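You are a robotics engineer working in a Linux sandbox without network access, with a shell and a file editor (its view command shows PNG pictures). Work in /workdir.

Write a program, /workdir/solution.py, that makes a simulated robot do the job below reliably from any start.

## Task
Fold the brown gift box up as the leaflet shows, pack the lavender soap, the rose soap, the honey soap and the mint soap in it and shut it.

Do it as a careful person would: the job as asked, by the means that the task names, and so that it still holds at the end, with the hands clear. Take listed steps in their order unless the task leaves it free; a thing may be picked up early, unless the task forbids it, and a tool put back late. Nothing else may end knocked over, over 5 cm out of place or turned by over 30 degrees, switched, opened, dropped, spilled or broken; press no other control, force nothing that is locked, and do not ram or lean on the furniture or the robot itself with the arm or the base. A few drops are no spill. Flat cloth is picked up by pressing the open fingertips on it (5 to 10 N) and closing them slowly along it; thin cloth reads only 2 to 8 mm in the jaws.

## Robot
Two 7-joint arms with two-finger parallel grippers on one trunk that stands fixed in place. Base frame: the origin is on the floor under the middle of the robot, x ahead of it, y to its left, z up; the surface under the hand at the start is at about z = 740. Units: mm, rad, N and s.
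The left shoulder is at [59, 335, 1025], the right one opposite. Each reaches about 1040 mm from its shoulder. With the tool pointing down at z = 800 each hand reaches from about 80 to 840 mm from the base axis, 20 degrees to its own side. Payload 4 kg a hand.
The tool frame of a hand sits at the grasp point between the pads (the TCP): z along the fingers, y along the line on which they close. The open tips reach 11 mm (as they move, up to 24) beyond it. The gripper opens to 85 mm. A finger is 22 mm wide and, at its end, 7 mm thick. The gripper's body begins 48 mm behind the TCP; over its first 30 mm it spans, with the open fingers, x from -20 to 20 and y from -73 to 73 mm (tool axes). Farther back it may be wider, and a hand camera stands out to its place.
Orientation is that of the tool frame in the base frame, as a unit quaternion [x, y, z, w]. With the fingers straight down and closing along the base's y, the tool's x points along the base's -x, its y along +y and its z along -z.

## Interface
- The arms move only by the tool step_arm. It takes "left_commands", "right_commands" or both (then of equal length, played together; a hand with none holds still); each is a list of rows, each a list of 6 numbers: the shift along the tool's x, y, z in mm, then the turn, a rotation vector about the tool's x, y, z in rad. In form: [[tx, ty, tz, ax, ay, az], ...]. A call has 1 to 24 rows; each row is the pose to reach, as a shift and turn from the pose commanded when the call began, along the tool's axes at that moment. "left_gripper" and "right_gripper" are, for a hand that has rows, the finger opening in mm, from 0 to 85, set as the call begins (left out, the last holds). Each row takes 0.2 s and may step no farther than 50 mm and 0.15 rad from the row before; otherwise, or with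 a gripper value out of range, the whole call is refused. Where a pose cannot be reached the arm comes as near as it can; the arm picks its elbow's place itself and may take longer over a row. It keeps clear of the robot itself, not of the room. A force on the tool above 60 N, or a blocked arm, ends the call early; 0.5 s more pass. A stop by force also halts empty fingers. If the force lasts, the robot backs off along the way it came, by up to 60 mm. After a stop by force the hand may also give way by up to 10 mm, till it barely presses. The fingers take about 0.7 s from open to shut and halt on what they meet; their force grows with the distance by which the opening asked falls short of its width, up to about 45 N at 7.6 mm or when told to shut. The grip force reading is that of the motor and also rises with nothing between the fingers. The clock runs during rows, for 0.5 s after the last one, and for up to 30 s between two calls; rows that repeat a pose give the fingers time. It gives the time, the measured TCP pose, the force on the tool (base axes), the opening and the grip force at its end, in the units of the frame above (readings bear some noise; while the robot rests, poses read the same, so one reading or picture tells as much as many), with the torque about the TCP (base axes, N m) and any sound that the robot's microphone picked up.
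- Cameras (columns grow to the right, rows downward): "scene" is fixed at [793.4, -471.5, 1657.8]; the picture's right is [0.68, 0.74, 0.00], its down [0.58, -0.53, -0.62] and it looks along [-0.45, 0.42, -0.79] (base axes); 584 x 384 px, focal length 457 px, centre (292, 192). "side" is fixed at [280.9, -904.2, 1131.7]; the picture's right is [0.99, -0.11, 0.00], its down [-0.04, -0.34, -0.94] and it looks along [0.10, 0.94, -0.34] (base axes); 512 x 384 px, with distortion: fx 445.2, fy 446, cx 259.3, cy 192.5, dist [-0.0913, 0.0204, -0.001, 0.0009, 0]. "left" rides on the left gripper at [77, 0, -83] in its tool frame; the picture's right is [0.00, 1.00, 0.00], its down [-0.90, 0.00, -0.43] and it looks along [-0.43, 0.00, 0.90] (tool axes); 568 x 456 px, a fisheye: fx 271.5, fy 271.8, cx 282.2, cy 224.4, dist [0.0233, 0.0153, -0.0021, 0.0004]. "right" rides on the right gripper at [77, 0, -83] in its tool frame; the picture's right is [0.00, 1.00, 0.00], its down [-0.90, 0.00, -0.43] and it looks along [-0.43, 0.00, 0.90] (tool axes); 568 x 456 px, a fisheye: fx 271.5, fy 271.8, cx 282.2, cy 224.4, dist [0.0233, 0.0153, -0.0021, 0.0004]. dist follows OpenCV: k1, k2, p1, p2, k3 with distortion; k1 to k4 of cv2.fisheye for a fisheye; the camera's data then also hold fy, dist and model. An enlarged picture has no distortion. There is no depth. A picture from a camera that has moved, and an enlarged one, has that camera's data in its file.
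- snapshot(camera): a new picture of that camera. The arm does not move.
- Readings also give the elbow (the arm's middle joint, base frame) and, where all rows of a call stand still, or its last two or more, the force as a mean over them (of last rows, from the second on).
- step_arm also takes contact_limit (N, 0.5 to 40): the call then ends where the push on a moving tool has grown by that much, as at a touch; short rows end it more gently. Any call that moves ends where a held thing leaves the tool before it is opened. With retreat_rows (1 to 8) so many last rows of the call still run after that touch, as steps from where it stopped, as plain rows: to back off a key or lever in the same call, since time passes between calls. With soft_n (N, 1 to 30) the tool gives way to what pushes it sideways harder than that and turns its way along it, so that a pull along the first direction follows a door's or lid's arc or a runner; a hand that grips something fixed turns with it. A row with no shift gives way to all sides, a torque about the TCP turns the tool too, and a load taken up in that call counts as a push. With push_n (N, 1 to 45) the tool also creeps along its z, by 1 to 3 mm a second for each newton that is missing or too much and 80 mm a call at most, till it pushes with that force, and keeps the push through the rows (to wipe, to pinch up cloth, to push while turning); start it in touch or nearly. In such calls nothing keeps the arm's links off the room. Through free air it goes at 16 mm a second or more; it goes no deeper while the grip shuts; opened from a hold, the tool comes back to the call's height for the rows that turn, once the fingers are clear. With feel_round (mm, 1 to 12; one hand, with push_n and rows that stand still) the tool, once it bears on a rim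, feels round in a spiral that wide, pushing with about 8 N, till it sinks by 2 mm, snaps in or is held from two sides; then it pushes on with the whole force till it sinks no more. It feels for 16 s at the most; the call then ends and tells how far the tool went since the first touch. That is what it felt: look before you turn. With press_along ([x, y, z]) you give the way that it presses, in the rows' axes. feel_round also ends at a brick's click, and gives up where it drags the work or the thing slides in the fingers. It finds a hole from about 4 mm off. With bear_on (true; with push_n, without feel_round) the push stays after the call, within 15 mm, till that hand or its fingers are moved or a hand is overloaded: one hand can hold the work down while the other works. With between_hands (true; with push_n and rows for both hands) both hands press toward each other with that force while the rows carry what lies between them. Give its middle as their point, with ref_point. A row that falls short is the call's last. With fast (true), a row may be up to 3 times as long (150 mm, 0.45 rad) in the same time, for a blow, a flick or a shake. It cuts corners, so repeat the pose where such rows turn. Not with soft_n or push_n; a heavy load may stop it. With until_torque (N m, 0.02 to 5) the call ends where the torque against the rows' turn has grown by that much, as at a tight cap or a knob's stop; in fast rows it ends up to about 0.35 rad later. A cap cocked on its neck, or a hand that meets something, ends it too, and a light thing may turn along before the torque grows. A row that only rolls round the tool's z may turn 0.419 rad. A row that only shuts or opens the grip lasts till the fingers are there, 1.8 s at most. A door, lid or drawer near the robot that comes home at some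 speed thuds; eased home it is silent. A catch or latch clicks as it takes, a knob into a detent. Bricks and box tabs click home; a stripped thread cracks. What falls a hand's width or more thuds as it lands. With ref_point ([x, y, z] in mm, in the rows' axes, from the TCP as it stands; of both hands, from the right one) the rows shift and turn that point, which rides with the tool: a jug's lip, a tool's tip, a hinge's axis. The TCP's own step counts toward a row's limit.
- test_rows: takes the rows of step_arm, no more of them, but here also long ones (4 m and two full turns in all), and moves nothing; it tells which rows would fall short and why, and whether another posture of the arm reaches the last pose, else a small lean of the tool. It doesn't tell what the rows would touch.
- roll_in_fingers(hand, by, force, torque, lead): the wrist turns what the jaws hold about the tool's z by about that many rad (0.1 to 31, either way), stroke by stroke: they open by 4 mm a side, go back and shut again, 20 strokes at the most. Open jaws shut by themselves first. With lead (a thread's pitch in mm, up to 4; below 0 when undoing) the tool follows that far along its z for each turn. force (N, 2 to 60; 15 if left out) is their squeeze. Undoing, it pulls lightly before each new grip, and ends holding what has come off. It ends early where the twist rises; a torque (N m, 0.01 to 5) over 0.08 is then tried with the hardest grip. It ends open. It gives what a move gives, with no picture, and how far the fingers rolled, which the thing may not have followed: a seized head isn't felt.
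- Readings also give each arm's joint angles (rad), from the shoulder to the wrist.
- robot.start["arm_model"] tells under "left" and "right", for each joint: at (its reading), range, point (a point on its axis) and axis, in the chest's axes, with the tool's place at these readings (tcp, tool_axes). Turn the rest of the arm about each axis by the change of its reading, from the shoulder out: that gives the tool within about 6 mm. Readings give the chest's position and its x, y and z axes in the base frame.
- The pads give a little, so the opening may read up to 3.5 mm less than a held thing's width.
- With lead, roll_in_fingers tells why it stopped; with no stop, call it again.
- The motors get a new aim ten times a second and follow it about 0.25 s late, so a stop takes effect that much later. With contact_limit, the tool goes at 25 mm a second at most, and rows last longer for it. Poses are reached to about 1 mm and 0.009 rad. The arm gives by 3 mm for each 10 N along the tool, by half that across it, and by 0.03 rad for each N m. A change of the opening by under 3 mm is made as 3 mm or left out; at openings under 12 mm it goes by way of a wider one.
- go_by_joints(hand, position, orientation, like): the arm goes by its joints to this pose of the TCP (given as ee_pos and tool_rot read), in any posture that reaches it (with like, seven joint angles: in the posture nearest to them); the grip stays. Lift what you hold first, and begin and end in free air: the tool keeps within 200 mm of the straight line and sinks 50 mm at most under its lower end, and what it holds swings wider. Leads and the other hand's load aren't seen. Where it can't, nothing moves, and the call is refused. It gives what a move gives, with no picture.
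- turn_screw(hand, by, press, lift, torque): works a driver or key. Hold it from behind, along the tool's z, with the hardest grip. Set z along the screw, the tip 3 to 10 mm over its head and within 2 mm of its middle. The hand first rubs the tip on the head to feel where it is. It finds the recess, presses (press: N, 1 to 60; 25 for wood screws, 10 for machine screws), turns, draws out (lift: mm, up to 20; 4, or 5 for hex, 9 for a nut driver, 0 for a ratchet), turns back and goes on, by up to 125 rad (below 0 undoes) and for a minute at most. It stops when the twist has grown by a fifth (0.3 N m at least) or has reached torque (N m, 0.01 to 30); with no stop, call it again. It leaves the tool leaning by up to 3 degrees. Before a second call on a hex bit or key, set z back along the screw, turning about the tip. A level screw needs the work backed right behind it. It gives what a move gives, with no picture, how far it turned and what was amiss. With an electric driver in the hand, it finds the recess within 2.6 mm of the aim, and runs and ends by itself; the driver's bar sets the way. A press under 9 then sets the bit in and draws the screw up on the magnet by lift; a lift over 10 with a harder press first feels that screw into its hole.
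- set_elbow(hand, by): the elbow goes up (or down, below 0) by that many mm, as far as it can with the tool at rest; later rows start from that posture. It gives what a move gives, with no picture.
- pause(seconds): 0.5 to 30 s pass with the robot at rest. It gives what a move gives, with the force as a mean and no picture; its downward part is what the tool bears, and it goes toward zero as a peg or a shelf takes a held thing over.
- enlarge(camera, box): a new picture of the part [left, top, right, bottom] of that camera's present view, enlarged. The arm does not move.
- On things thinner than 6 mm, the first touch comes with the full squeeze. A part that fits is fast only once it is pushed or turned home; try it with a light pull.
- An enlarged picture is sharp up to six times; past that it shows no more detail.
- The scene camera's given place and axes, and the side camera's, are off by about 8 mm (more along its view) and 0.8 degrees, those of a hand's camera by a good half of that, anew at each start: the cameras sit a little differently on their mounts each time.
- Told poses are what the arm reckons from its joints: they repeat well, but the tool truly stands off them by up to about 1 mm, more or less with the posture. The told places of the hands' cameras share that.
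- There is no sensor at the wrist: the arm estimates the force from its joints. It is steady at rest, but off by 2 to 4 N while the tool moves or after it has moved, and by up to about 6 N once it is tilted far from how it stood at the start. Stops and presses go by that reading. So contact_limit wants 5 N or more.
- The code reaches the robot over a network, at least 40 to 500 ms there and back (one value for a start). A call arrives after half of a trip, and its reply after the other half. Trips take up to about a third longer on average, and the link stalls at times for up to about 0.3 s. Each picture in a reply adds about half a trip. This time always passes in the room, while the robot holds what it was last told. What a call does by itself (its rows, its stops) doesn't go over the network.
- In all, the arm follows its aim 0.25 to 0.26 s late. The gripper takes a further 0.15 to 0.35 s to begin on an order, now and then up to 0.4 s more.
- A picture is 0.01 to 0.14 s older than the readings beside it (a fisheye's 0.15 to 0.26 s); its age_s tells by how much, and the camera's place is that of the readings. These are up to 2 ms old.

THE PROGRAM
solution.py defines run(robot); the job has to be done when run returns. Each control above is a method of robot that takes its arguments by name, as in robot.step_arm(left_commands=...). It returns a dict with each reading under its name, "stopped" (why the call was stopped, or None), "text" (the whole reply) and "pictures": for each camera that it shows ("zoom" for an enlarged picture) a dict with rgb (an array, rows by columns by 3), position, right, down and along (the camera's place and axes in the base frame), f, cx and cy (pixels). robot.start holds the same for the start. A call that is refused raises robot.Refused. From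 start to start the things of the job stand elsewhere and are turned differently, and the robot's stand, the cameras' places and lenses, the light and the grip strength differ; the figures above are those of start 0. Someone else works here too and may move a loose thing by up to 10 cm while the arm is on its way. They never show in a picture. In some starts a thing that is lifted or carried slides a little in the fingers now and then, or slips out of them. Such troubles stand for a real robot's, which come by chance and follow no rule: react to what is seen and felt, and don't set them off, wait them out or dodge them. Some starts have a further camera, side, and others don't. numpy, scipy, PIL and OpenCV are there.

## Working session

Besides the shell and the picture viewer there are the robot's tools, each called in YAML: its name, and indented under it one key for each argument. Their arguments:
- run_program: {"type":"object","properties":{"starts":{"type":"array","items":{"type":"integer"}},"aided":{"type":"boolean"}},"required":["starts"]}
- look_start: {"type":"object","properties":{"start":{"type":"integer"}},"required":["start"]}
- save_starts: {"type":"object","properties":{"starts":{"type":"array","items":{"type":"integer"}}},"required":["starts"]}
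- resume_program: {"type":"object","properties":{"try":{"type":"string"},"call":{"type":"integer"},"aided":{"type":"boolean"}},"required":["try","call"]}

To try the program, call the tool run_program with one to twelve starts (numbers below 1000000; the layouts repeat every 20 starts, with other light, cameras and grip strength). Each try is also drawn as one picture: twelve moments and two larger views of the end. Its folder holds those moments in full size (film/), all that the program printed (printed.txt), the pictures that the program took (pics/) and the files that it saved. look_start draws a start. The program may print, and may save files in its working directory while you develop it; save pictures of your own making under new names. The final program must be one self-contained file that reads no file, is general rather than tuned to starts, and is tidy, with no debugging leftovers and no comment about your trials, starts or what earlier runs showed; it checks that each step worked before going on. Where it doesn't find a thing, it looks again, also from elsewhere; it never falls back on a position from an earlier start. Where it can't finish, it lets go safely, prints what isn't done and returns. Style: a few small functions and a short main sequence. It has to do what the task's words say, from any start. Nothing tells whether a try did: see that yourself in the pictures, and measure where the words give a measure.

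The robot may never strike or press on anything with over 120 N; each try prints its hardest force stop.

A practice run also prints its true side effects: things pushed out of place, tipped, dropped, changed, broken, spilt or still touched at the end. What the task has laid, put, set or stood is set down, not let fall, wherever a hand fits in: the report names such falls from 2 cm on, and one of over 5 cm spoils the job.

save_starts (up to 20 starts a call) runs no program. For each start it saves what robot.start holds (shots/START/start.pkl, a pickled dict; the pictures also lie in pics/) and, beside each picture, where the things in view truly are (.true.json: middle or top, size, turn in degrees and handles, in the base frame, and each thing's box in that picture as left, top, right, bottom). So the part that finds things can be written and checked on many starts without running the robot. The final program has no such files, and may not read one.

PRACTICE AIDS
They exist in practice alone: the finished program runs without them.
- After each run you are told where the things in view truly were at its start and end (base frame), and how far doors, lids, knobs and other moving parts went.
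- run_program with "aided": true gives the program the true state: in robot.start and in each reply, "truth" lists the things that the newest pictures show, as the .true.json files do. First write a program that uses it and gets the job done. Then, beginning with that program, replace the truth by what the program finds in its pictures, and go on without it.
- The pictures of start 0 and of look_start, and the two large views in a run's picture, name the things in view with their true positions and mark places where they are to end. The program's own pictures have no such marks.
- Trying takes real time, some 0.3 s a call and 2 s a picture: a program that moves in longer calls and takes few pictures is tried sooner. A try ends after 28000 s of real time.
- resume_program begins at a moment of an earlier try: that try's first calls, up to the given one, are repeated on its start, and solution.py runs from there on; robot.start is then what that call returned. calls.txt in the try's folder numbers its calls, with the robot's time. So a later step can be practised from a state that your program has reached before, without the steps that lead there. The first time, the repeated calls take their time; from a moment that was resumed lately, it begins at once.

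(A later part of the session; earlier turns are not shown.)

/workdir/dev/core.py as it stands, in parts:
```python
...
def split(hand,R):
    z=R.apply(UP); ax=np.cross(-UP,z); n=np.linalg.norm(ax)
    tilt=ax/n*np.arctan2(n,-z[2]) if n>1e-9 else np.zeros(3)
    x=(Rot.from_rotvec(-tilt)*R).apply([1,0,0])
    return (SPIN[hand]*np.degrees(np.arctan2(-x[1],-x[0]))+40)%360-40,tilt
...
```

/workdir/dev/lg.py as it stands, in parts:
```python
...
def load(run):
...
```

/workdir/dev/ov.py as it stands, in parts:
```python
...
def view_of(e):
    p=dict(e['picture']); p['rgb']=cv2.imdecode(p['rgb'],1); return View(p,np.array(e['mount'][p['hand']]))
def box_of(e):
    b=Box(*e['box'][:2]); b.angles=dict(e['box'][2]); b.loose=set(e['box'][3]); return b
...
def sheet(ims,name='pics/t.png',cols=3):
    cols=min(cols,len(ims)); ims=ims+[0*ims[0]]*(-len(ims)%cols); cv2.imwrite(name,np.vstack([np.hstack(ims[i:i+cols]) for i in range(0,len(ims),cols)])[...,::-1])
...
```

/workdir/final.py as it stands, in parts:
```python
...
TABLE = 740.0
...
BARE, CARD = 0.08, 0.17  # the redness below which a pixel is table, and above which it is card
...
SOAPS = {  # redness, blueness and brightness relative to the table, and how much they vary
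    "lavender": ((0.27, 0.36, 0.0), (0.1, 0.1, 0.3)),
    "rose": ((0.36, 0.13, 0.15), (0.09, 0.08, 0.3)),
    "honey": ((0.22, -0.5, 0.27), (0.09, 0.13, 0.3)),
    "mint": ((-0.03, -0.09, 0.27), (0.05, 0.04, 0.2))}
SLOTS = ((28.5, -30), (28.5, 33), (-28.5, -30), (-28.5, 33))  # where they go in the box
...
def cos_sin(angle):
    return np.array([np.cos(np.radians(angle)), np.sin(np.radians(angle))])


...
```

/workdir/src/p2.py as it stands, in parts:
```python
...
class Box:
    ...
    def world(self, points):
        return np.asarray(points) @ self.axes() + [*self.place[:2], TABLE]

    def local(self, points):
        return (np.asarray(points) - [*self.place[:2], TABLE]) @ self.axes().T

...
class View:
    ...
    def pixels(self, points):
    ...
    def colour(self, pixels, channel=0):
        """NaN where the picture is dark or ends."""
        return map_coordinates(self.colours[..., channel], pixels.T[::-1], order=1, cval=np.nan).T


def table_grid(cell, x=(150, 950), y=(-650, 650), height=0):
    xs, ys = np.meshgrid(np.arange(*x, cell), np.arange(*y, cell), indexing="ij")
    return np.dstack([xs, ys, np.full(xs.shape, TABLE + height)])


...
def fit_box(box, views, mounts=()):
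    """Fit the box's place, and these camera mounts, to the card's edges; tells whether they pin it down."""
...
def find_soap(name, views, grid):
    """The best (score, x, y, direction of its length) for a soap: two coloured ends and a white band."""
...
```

View /workdir/start0/pics/000_scene.png

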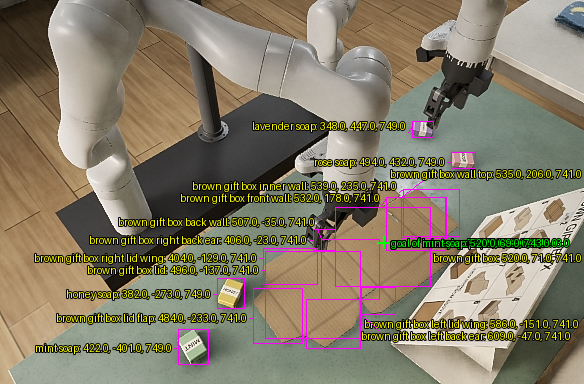

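```bash
cd /workdir && cat dev/v10.py; cat dev/ov.py; ls runs | tail -8
```

```text
exec(open('dev/ov.py').read().split("if __name__")[0])
def share(box,view,panel,short):
    probe=deepcopy(box); probe.angles[panel]=short
    red=view.colours[covered(probe,view)>cv2.dilate(covered(box,view),np.ones((7,7),np.uint8)),0]
    return f'{np.sum(red>CARD)}/{np.sum(red<BARE)}/{len(red)}'
T={'near side':(79,55),'far side':(79,55),'far back ear':(100,15),'near back ear':(100,15),'far front ear':(72,15),'near front ear':(72,15),'flap':(48,20),'near wing':(96,72),'far wing':(96,72)}
for run in sys.argv[1:]:
    L=load(run); print(run)
    for i,e in enumerate(L):
        if 'picture' not in e or e['step'] not in('fold_side','fold_ear','fold_flap','fold_wing','shut_lid'): continue
        b=box_of(e); v=view_of(e); fit_box(b,[v]); m=b.front=='right'; out=[]
        for p,(a,s) in T.items():
            if p.split()[-1] not in e['step']: continue
            k=p.replace('near ','L' if m else 'R').replace('far ','R' if m else 'L').replace('side','s').replace('back ear','be').replace('front ear','fe').replace('wing','w')
            if 'ear' in e['step'] and ('back' in p)!=(e['picture']['hand']==b.back): continue
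            c=deepcopy(b); c.angles[p]=a; out.append(f"{k}={e['q'].get(k)}:{share(c,v,p,s)}")
        if e['step']=='shut_lid': out=[share(b,v,p,s) for p,s in(('lid',70),('back wall',70),('near wing',30),('far wing',30))]
        print('  ',i,*out,end=';')
    print()
"""ov.py RUN [idx ...] : refit logged snapshots; without idx list them all, with idx draw them"""
import sys; sys.path.insert(0,'dev'); from lg import *
exec(''.join(open(f'src/p{i}.py').read() for i in(1,2)))
np.set_printoptions(precision=1,suppress=True,linewidth=200)
def view_of(e):
    p=dict(e['picture']); p['rgb']=cv2.imdecode(p['rgb'],1); return View(p,np.array(e['mount'][p['hand']]))
def box_of(e):
    b=Box(*e['box'][:2]); b.angles=dict(e['box'][2]); b.loose=set(e['box'][3]); return b
def draw(b,v,label):
    im=v.picture['rgb'].copy()
    for p in PANELS:
        cv2.polylines(im,[np.round(v.pixels(b.world(b.rim(p)[1]))*8).astype('i4')],True,(0,255,0) if p in b.sure() else (255,255,0),1,cv2.LINE_AA,3) if '-p' not in sys.argv else 0
    _,px,out=silhouette(b,v); red=v.colour(px-3*out)
    for q,r in zip(px-3*out,red):
        if r<BARE: cv2.circle(im,tuple(np.round(q).astype(int)),2,(255,0,0),-1)
    cv2.putText(im,label,(4,16),0,.5,(255,255,255)); return im
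def sheet(ims,name='pics/t.png',cols=3):
    cols=min(cols,len(ims)); ims=ims+[0*ims[0]]*(-len(ims)%cols); cv2.imwrite(name,np.vstack([np.hstack(ims[i:i+cols]) for i in range(0,len(ims),cols)])[...,::-1])
if __name__=='__main__':
    ims=[]
    for a in [a for a in sys.argv[1:] if a[0]!='-']:
        run,*idx=a.split(':'); L=load(run)
        for i in map(int,idx[0].split(',')) if idx else [i for i,e in enumerate(L) if 'picture' in e and any(n=='locate' for n,l in e['stack'])]:
            e=L[i]; v=view_of(e); b=box_of(e); ok=fit_box(b,[v]); n=len(card_edges(b,v,3)[0])
            print(run,i,e['step'],e['picture']['hand'],ok,b.place-e['place'],'n',n,f'share {card_share(b,v):.2f}')
            if idx: ims.append(draw(b,v,f'{run} {i}'))
    if ims: sheet(ims)
034_start9
035_start0
035_start13
035_start6
035_start9
036_start0
036_start13
036_start9
```

```bash
cd /workdir && python dev/v10.py 036_start0 036_start9 036_start13
cat > dev/v11.py <<'E'
exec(open('dev/ov.py').read().split("if __name__")[0])
ims=[]
for run in sys.argv[1:]:
    L=load(run)
    for i,e in enumerate(L):
        if 'picture' in e and e['step']=='shut_lid':
            b=box_of(e); v=view_of(e); fit_box(b,[v]); x,y,_=b.place
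            grid=table_grid(1.25,(x-120,x+120),(y-120,y+120),22)
            print(run,i)
            for n in SOAPS:
                s,*p=find_soap(n,[v],grid); t=e['T'][n+' soap']
                print('  ',n,round(s,2),b.local([*p[:2],0])[:2],np.array(p[:2])-t['centre'][:2],p[2],t['yaw'])
            ims.append(v.picture['rgb'])
sheet([ims[i] for i in (0,2,4,1,3,5)])
E
python dev/v11.py 036_start0 036_start9 036_start13
```

```text
036_start0
   38 Rs=0:1077/37/1795 Ls=0:1249/0/1828;   53 Rs=26:1869/0/2084 Ls=0:1125/71/1547;   63 Rs=78:0/1454/1667 Ls=0:1710/0/1946;   84 Rs=78:0/1358/1789 Ls=0:1528/0/1820;   97 Rs=78:0/1445/1650 Ls=5:1795/0/2025;   107 Rs=78:0/1576/1764 Ls=78:0/1615/1857;   115 Lbe=0:488/0/488 Rbe=0:512/0/512;   128 Lbe=99:0/721/721 Rbe=0:517/0/517;   136 Lbe=99:0/720/720 Rbe=0:513/0/513;   149 Lbe=99:0/718/718 Rbe=102:0/746/746;   157 Lfe=0:839/0/839 Rfe=0:806/0/806;   168 Lfe=69:0/831/831 Rfe=0:815/0/815;   176 Lfe=69:0/839/839 Rfe=0:802/0/802;   187 Lfe=69:0/828/828 Rfe=68:0/822/822;   250 flap=1:1517/29/1583;   258 flap=26:1133/252/1573;   264 flap=48:0/1569/1569;   274 Rw=0:896/79/1004 Lw=0:950/67/1040;   289 Rw=23:1065/24/1103 Lw=0:839/84/944;   297 Rw=96:0/1006/1006 Lw=0:942/64/1029;   307 Rw=96:0/921/921 Lw=0:1004/62/1090;   319 Rw=96:0/986/986 Lw=27:1050/9/1072;   327 Rw=96:0/1026/1026 Lw=97:0/1041/1041;   330 Rw=96:0/831/840 Lw=97:0/677/677;   333 Rw=96:0/540/540 Lw=97:0/653/653;   342 Rw=96:0/1001/1001 Lw=97:0/1014/1014;   357 Rw=96:0/1007/1007 Lw=97:0/1037/1037;   365 Rw=96:0/1004/1004 Lw=98:0/1034/1034;   435 1059/4330/11611 1148/4546/23646 490/0/1338 7/26/1326;   464 0/2156/2156 4/2996/3198 0/2570/2570 0/2398/2398;
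036_start9
   38 Rs=0:1567/70/1715 Ls=0:1461/84/1619;   53 Rs=2:1668/0/1954 Ls=0:993/37/1343;   63 Rs=3:1296/0/1506 Ls=0:1439/0/1729;   72 Rs=3:1428/0/1670 Ls=0:1378/0/1628;   85 Rs=28:1549/0/1839 Ls=0:1210/4/1479;   95 Rs=78:0/1293/1498 Ls=0:1440/0/1715;   116 Rs=79:3/1488/1741 Ls=0:1538/0/1797;   128 Rs=78:22/1430/1665 Ls=28:1640/0/1901;   138 Rs=78:0/1500/1748 Ls=79:0/1537/1782;   146 Lbe=0:455/0/455 Rbe=0:470/0/470;   159 Lbe=101:0/676/676 Rbe=0:488/0/489;   167 Lbe=101:0/694/694 Rbe=0:393/0/474;   180 Lbe=101:0/689/689 Rbe=102:0/713/713;   188 Lfe=0:716/0/716 Rfe=0:694/0/694;   199 Lfe=71:0/702/702 Rfe=0:726/0/726;   207 Lfe=71:0/716/716 Rfe=0:701/0/701;   218 Lfe=71:0/701/701 Rfe=70:0/708/708;   281 flap=1:1478/21/1526;   289 flap=28:1060/346/1529;   295 flap=50:0/1530/1530;   305 Rw=0:886/66/975 Lw=0:916/57/994;   316 Rw=20:981/21/1021 Lw=0:873/65/956;   324 Rw=96:0/985/985 Lw=0:915/58/992;   334 Rw=96:0/930/930 Lw=0:949/56/1023;   346 Rw=96:0/960/960 Lw=27:1026/6/1043;   354 Rw=96:0/974/974 Lw=97:0/1013/1013;   438 275/2316/10101 282/2597/22275 0/1/1267 122/29/1271;   467 0/1707/1707 3/2186/2744 0/2338/2345 0/2306/2306;
036_start13
   53 Ls=0:1256/0/1736 Rs=0:1109/13/1669;   67 Ls=0:1747/0/1959 Rs=0:1141/33/1482;   77 Ls=0:1440/0/1644 Rs=0:1533/0/1738;   86 Ls=0:1547/0/1747 Rs=0:1468/0/1678;   99 Ls=25:1667/0/1881 Rs=0:1318/9/1591;   109 Ls=78:0/1473/1651 Rs=0:1516/0/1726;   145 Ls=78:0/1260/1743 Rs=0:1384/0/1678;   157 Ls=78:0/1149/1623 Rs=26:1603/0/1813;   167 Ls=78:0/1098/1735 Rs=79:0/1483/1697;   175 Rbe=0:449/0/449 Lbe=0:409/0/413;   188 Rbe=102:0/680/680 Lbe=0:398/0/424;   196 Rbe=102:0/688/688 Lbe=0:375/0/418;   209 Rbe=102:0/679/679 Lbe=101:0/635/635;   217 Rfe=0:724/0/724 Lfe=0:682/0/682;   228 Rfe=69:0/721/721 Lfe=0:720/0/720;   236 Rfe=69:0/752/752 Lfe=0:706/0/706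;   247 Rfe=69:0/727/727 Lfe=71:0/719/719;   310 flap=1:1485/15/1529;   318 flap=26:1196/208/1523;   324 flap=48:0/1526/1526;   334 Lw=0:878/44/954 Rw=0:854/62/937;   348 Lw=23:1006/15/1040 Rw=0:768/81/871;   356 Lw=95:0/962/962 Rw=0:854/67/942;   366 Lw=95:0/885/885 Rw=0:896/60/974;   378 Lw=95:0/933/933 Rw=27:958/15/985;   386 Lw=95:0/979/979 Rw=97:0/937/937;   456 2111/3661/10474 7268/4064/22384 305/0/1269 201/5/1280;   485 0/1757/1757 0/2712/2768 0/2357/2357 0/2272/2272;
036_start0 435
   lavender 0.57 [ 27.9 -30.9] [ 1.6 -0.1] 87 -90.0
   rose 0.53 [29.6 31.7] [0.1 0.4] 87 -90.0
   honey 0.6 [-29.6 -29.2] [0.1 0.4] 87 -91.0
   mint 0.52 [-26.7  33.4] [-2.7 -0.1] 84 89.0
036_start0 464
   lavender 0.0 [-18.   34.7] [ 45.7 -66.3] 138 -91.0
   rose 0.01 [-20.5  32.2] [50.2 -1.8] 138 -90.0
   honey 0.02 [55.  82.1] [ -86.1 -109.5] 177 -91.0
   mint 0.03 [-41.5  94.4] [ 11.2 -62.3] 84 89.0
036_start9 438
   lavender 0.65 [ 28.8 -28.7] [ 1.  -0.4] 93 -90.0
   rose 0.58 [28.7 32.6] [ 1.  -0.6] 93 -90.0
   honey 0.44 [-27.4 -30. ] [-0.8 -1.1] 93 90.0
   mint 0.52 [-28.8  31.2] [ 0.5 -0.4] 93 90.0
036_start9 467
   lavender 0.01 [ 5.1 50. ] [ 24.5 -78.9] 78 -90.0
   rose 0.06 [ 8.9 50. ] [ 20.7 -17.9] 102 -90.0
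   honey 0.01 [62.7 73.6] [ -91.  -103.6] 87 90.0
   mint 0.01 [ 91.1 -93.9] [-119.8  124.9] 33 90.0
036_start13 456
   lavender 0.56 [ 29.7 -30.3] [0.5 0. ] 93 91.0
   rose 0.52 [28.9 33.4] [ 0.2 -0.2] 93 91.0
   honey 0.48 [-26.6 -28.4] [-0.3  0.8] 93 -89.0
   mint 0.16 [-27.4  34.1] [-0.5  1.3] 90 -88.0
036_start13 485
   lavender 0.0 [-0.9 31.2] [28.4 62.4] 36 92.0
   rose 0.03 [-31.7  16.6] [ 61.6 -14.3] 96 92.0
   honey 0.01 [ 39.3 111.2] [-71.1 137.2] 96 -88.0
   mint 0.01 [104.7 -75.7] [-129.1 -112.6] 96 -88.0
```

View /workdir/pics/t.png

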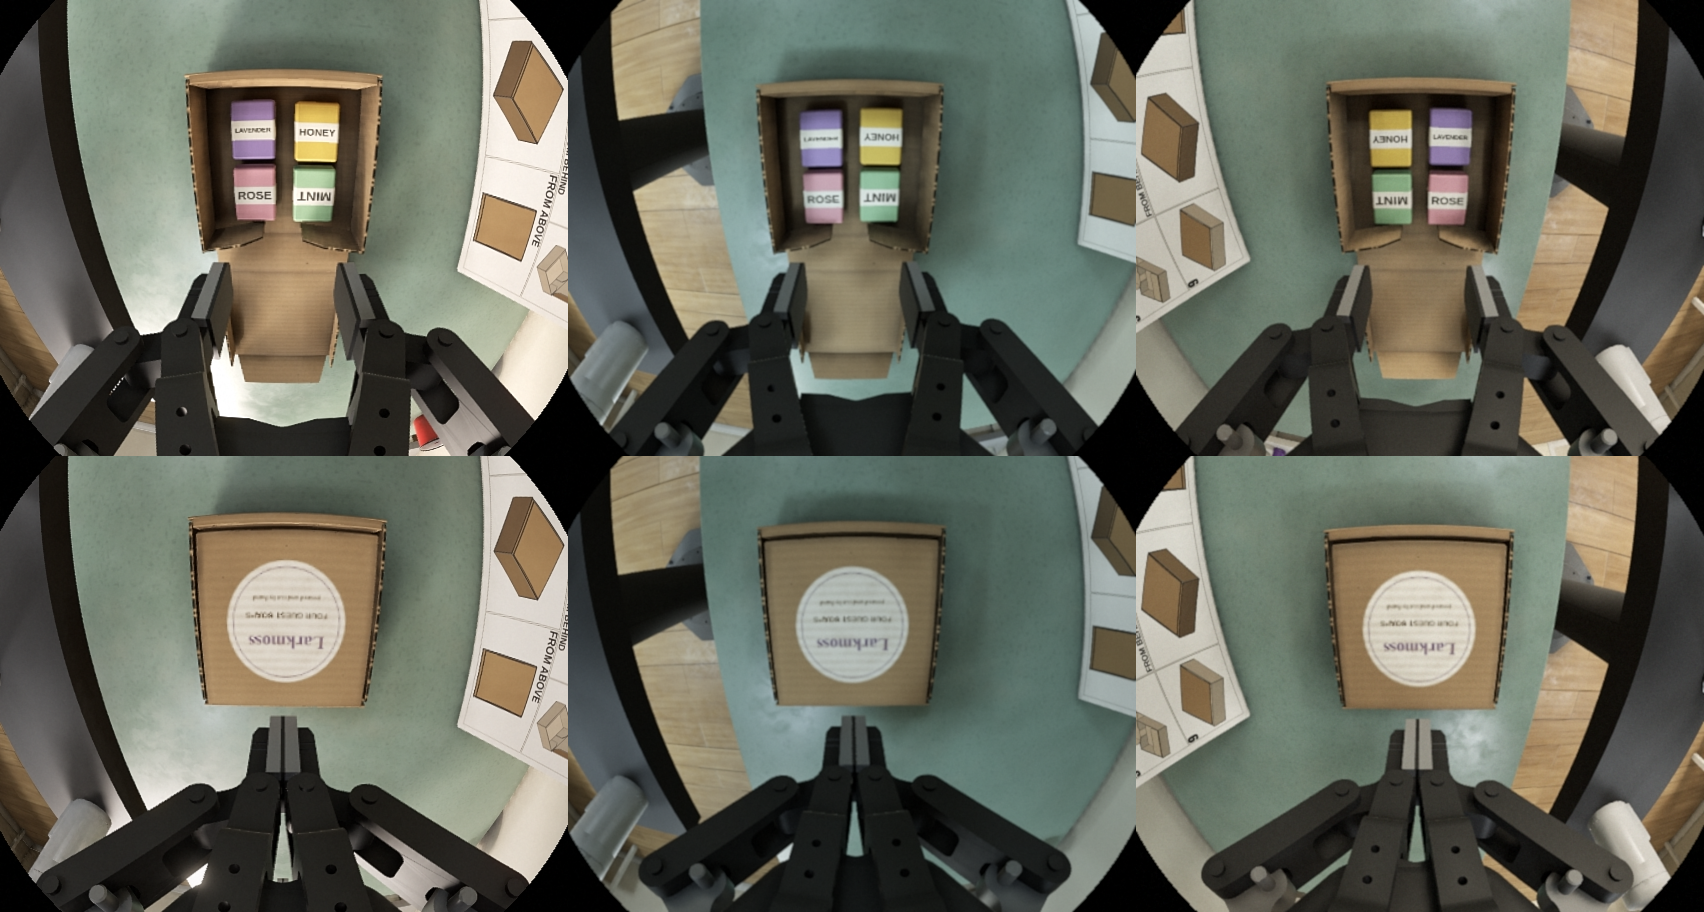

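```bash
cd /workdir && cat > dev/v12.py <<'E'
exec(open('dev/ov.py').read().split("if __name__")[0])
np.set_printoptions(precision=2)
def ends(e,v,n):
    t=e['T'][n+' soap']; c=np.array(t['centre'][:2]); d=cos_sin(t['yaw']); p=np.array([-d[1],d[0]]); z=t['centre'][2]+9.5
    P=np.array([[*(c+a*d+b*p),z] for a in(-22,-16,16,22) for b in(-12,0,12)])
    col=np.nanmedian([v.colour(v.pixels(P),k) for k in range(3)],axis=1)
    grid=table_grid(1.25,(c[0]-120,c[0]+120),(c[1]-120,c[1]+120),22)
    colours = np.dstack([v.colour(v.pixels(grid), channel) for channel in range(3)])
    table = np.where(colours[..., :1] < CARD, np.clip(colours * 200 + 128.5, 0, 255), 128).astype(np.uint8)
    around = cv2.medianBlur(table, 89) / 200 - 0.64
    return col,around[96,96]
for run in sys.argv[1:]:
    L=load(run); print(run)
    for i,e in enumerate(L):
        if 'picture' in e and e['step']=='shut_lid':
            v=view_of(e)
            for n in SOAPS: print('  in',n,*ends(e,v,n),SOAPS[n][0])
            break
        if 'picture' in e and e['where'].startswith('pick_soap'):
            v=view_of(e); p=v.picture['position']; n=min(SOAPS,key=lambda n:np.linalg.norm(np.array(e['T'][n+' soap']['centre'][:2])-e[e['picture']['hand']+'_ee_pos'][:2] if e['picture']['hand']+'_ee_pos' in e else np.array(e['T'][n+' soap']['centre'][:2])-p[:2]))
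            print('  out',n,*ends(e,v,n))
E
python dev/v12.py 036_start0 036_start9 036_start13 2>&1 | grep -v Warn
```

```text
036_start0
  out mint [-0.02 -0.06  0.28] [0. 0. 0.]
  out lavender [0.26 0.34 0.02] [0.   0.01 0.  ]
  out rose [0.35 0.12 0.2 ] [0. 0. 0.]
  out honey [ 0.18 -0.43  0.21] [ 0.    0.01 -0.08]
  out mint [-0.04 -0.07  0.21] [-0.02  0.02  0.01]
  in lavender [ 0.31  0.4  -0.2 ] [0. 0. 0.] (0.27, 0.36, 0.0)
  in rose [ 0.41  0.16 -0.03] [0. 0. 0.] (0.36, 0.13, 0.15)
  in honey [ 0.25 -0.56  0.3 ] [0. 0. 0.] (0.22, -0.5, 0.27)
  in mint [-0.04 -0.09  0.35] [0. 0. 0.] (-0.03, -0.09, 0.27)
036_start9
  out mint [-0.03 -0.11  0.33] [0. 0. 0.]
  out lavender [0.29 0.37 0.03] [0.   0.02 0.03]
  out rose [0.4  0.12 0.18] [0. 0. 0.]
  out honey [ 0.29 -0.58  0.39] [0.   0.01 0.03]
  out honey [ 0.26 -0.48  0.33] [0.01 0.02 0.03]
  out mint [-0.04 -0.12  0.23] [0. 0. 0.]
  in lavender [0.29 0.41 0.01] [0. 0. 0.] (0.27, 0.36, 0.0)
  in rose [0.41 0.16 0.24] [0. 0. 0.] (0.36, 0.13, 0.15)
  in honey [ 0.3  -0.58  0.32] [0. 0. 0.] (0.22, -0.5, 0.27)
  in mint [-0.04 -0.1   0.43] [0. 0. 0.] (-0.03, -0.09, 0.27)
036_start13
  out rose [0.42 0.13 0.17] [ 0.    0.   -0.03]
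  out rose [0.39 0.14 0.2 ] [0.02 0.02 0.04]
  out mint [-0.04 -0.1   0.36] [0.01 0.03 0.08]
  out rose [0.42 0.13 0.12] [ 0.    0.   -0.01]
  out rose [0.42 0.13 0.13] [ 0.    0.01 -0.03]
  out honey [ 0.26 -0.53  0.35] [0.   0.01 0.01]
  out mint [-0.04 -0.09  0.38] [0.01 0.04 0.11]
  in lavender [ 0.28  0.43 -0.13] [0. 0. 0.] (0.27, 0.36, 0.0)
  in rose [0.43 0.15 0.06] [0. 0. 0.] (0.36, 0.13, 0.15)
  in honey [ 0.27 -0.62  0.21] [0. 0. 0.] (0.22, -0.5, 0.27)
  in mint [-0.09 -0.16  0.2 ] [0. 0. 0.] (-0.03, -0.09, 0.27)
```

```bash
cd /workdir && cat > dev/v13.py <<'E'
exec(open('dev/ov.py').read().split("if __name__")[0])
np.set_printoptions(precision=2)
for run in sys.argv[1:]:
    L=load(run); print(run)
    for i,e in enumerate(L):
        if 'picture' in e and any(n=='locate_tray' for n,l in e['stack']):
            v=view_of(e); b=box_of(e); fit_box(b,[v]); out=[]
            for slot in SLOTS:
                P=b.world(table_grid(2,(-12,12),(-16,16),22-TABLE)+[*slot,0])
                out.append(np.percentile(np.nan_to_num(v.colour(v.pixels(P),2),nan=-1),[50,75]))
            print(i,*out)
E
python dev/v13.py 036_start0 036_start9 036_start13 2>&1 | grep -v Warn
```

```text
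036_start0
371 [-0.41 -0.29] [-0.37 -0.29] [-0.07 -0.  ] [-0.05  0.04]
435 [0.14 0.38] [0.06 0.27] [0.35 0.46] [0.37 0.41]
464 [0.39 0.43] [0.43 0.45] [0.36 0.42] [0.41 0.43]
036_start9
360 [-0.11 -0.01] [-0.07  0.01] [0.02 0.1 ] [0.07 0.13]
438 [0.36 0.56] [0.35 0.49] [0.42 0.53] [0.44 0.52]
467 [0.49 0.54] [0.56 0.58] [0.44 0.51] [0.53 0.55]
036_start13
392 [-0.21 -0.16] [-0.37 -0.28] [-0.1  -0.05] [-0.23 -0.18]
456 [0.2  0.41] [0.2  0.36] [0.28 0.42] [0.25 0.34]
485 [0.44 0.49] [0.47 0.5 ] [0.41 0.48] [0.45 0.47]
```

```bash
cd /workdir && cat > dev/v13.py <<'E'
exec(open('dev/ov.py').read().split("if __name__")[0])
np.set_printoptions(precision=2)
for run in sys.argv[1:]:
    L=load(run); print(run)
    for i,e in enumerate(L):
        if 'picture' in e and any(n=='locate_tray' for n,l in e['stack']):
            v=view_of(e); b=box_of(e); fit_box(b,[v]); out=[]; sc=[]
            for slot,n in zip(SLOTS,SOAPS):
                P=b.world(table_grid(2,(-12,12),(-6,6),22-TABLE)+[*slot,0])
                out.append(np.nanmedian([v.colour(v.pixels(P),k) for k in range(3)],axis=(1,2)))
                x,y,_=b.world([*slot,0]); sc.append(find_soap(n,[v],table_grid(1.25,(x-45,x+45),(y-45,y+45),22))[0])
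            print(i,*out,np.array(sc))
E
python dev/v13.py 036_start0 036_start9 036_start13 2>&1 | grep -v Warn
```

```text
036_start0
371 [ 0.35 -0.2  -0.4 ] [ 0.31 -0.17 -0.36] [ 0.32 -0.19 -0.07] [ 0.29 -0.16 -0.05] [0.   0.   0.01 0.  ]
435 [0.14 0.05 0.37] [0.14 0.06 0.14] [0.14 0.05 0.34] [0.14 0.06 0.2 ] [0.56 0.53 0.6  0.52]
464 [0.15 0.05 0.39] [0.17 0.09 0.3 ] [0.15 0.05 0.37] [0.15 0.07 0.36] [0.   0.01 0.01 0.01]
036_start9
360 [ 0.32 -0.17 -0.11] [ 0.31 -0.16 -0.07] [ 0.32 -0.16  0.02] [ 0.3  -0.14  0.07] [0.   0.   0.01 0.  ]
438 [0.18 0.06 0.55] [0.17 0.06 0.38] [0.18 0.05 0.43] [0.18 0.05 0.33] [0.65 0.58 0.44 0.51]
467 [0.2  0.04 0.49] [0.21 0.08 0.43] [0.2  0.03 0.44] [0.2  0.06 0.43] [0.   0.07 0.01 0.  ]
036_start13
392 [ 0.29 -0.16 -0.19] [ 0.31 -0.19 -0.39] [ 0.28 -0.15 -0.07] [ 0.31 -0.18 -0.23] [0.   0.   0.01 0.  ]
456 [0.14 0.07 0.4 ] [0.15 0.06 0.27] [0.15 0.05 0.35] [0.16 0.04 0.21] [0.57 0.53 0.48 0.16]
485 [0.17 0.04 0.46] [0.18 0.07 0.36] [0.18 0.03 0.41] [0.18 0.06 0.35] [0.   0.02 0.01 0.01]
```

```bash
cd /workdir && cat > dev/l4.py <<'E'
import sys; sys.path.insert(0,'dev'); from lg import *
for run in sys.argv[1:]:
    L=load(run); print(run,end=' ')
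    for i,e in enumerate(L):
        names=[n for n,l in e['stack']]
        if 'grip' in names and 'release_side' not in names and e['step'] in('slide','fold_front','fold_back_wall','shut_lid'):
            print(e['step'],[round(e[h+'_finger_gap'],1) for h in('left','right')],round(e['time']-[x['time'] for x in L[:i] if 'time' in x][-1],1),end='; ')
    print()
E
python dev/l4.py 036_start0 036_start9 036_start13; python dev/lg.py 036_start13; cat dev/l3.py
```

```text
036_start0 slide [0.0, 2.9] 2.1; fold_front [0.0, 2.9] 1.2; fold_back_wall [3.2, 0.0] 1.2; shut_lid [2.9, 0.0] 1.2; 
036_start9 slide [2.8, 0.0] 2.3; fold_front [0.0, 2.8] 1.6; fold_back_wall [3.2, 0.0] 2.3; shut_lid [3.2, 0.0] 2.1; 
036_start13 slide [0.0, 40.0] 2.1; slide [0.0, 47.4] 1.5; slide [3.0, 47.4] 1.8; fold_front [3.0, 0.0] 1.2; fold_back_wall [0.0, 3.0] 2.0; shut_lid [0.0, 3.0] 1.2; 
0 0s   | 482 -54 -24 err
15 0s survey  | 482 -54 -24 err
45 68s clear_way  | 482 -54 -24 err
77 0s fold_side  | 490 -56 -25 err [ 0.5 -1.3  0.5]
78 128s lift_hands  | 490 -56 -25 err
109 0s fold_side Ls=78 | 496 -58 -24 err [ 0.5 -1.3  0.5]
137 0s slide  | 459 -37 0 err [-0.4 -1.1 -0.3]
167 0s fold_side Rs=79 | 456 -36 1 err [ 0.3 -1.2  0.2]
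247 0s fold_ear Rs=76 Ls=75 Rfe=69 Lfe=71 Rbe=101 Lbe=101 | 459 -38 0 err [1.4 1.3 0.6]
    274 fold_front:665 heard: click, click
281 0s fold_front Rs=89 Ls=90 Rfe=90 Lfe=90 fw=89 top=87 in=92 | 460 -39 0 err [ 0.8 -1.1  0.7]
302 508s fold_back_wall  | 460 -38 1 err [ 0.6 -1.4  0.6]
326 548s fold_flap flap=48 | 460 -38 1 err [ 2.1 -0.5  0.1]
388 659s fold_wing bw=3 Rw=97 Lw=95 | 462 -37 2 err [ 0. -0.  0.]
392 0s locate_tray  | 462 -37 2 err [ 2.1  0.2 -0.3]
452 774s pack_soap  | 462 -37 2 err
485 0s shut_lid Rbe=90 Lbe=91 bw=88 lid=94 flap=86 | 464 -44 2 err [ 2.2  0.3 -0.3]
486 853s spread_hands  | 464 -44 2 err
left [(4, np.float64(0.09), 'crease:530')]
right []
import sys; sys.path.insert(0,'dev'); from lg import *
exec(''.join(open(f'src/p{i}.py').read() for i in(1,2)))
np.set_printoptions(precision=1,suppress=True,linewidth=200)
for run in sys.argv[1:]:
    L=load(run)
    P=[i for i,e in enumerate(L) if e['where'].startswith('pry')]
    ends=[i for i in P if i+1 not in P]
    for i in ends:
        e=L[i-2]; box=Box(e['box'][0],e['place']); n=L[i-1]
        h=max(SPIN,key=lambda h:np.linalg.norm(np.subtract(L[i][h+'_ee_pos'],e[h+'_ee_pos'])))
        R=Rotation.from_quat(e[h+'_tool_rot']); tip=e[h+'_ee_pos']+R.apply([0,0,24.2]); aim=np.array(n['aim'][h]); Ra=rotation(h,aim); ta=aim[:3]+Ra.apply([0,0,24.2]); A=box.axes().T
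        ch={k:v for k,v in n['q'].items() if abs(v-e['q'].get(k,0))>8}
        print(run[4:],e['step'][5:],box.local(tip),'d',(ta-tip)@A,'lean',np.degrees(-R.apply([0,0,1])@A)[:2],'f',(e[h+'_ft_force']@A).round(),'gap',e[h+'_finger_gap'],e[h+'_grip_force'],'->',ch)
```

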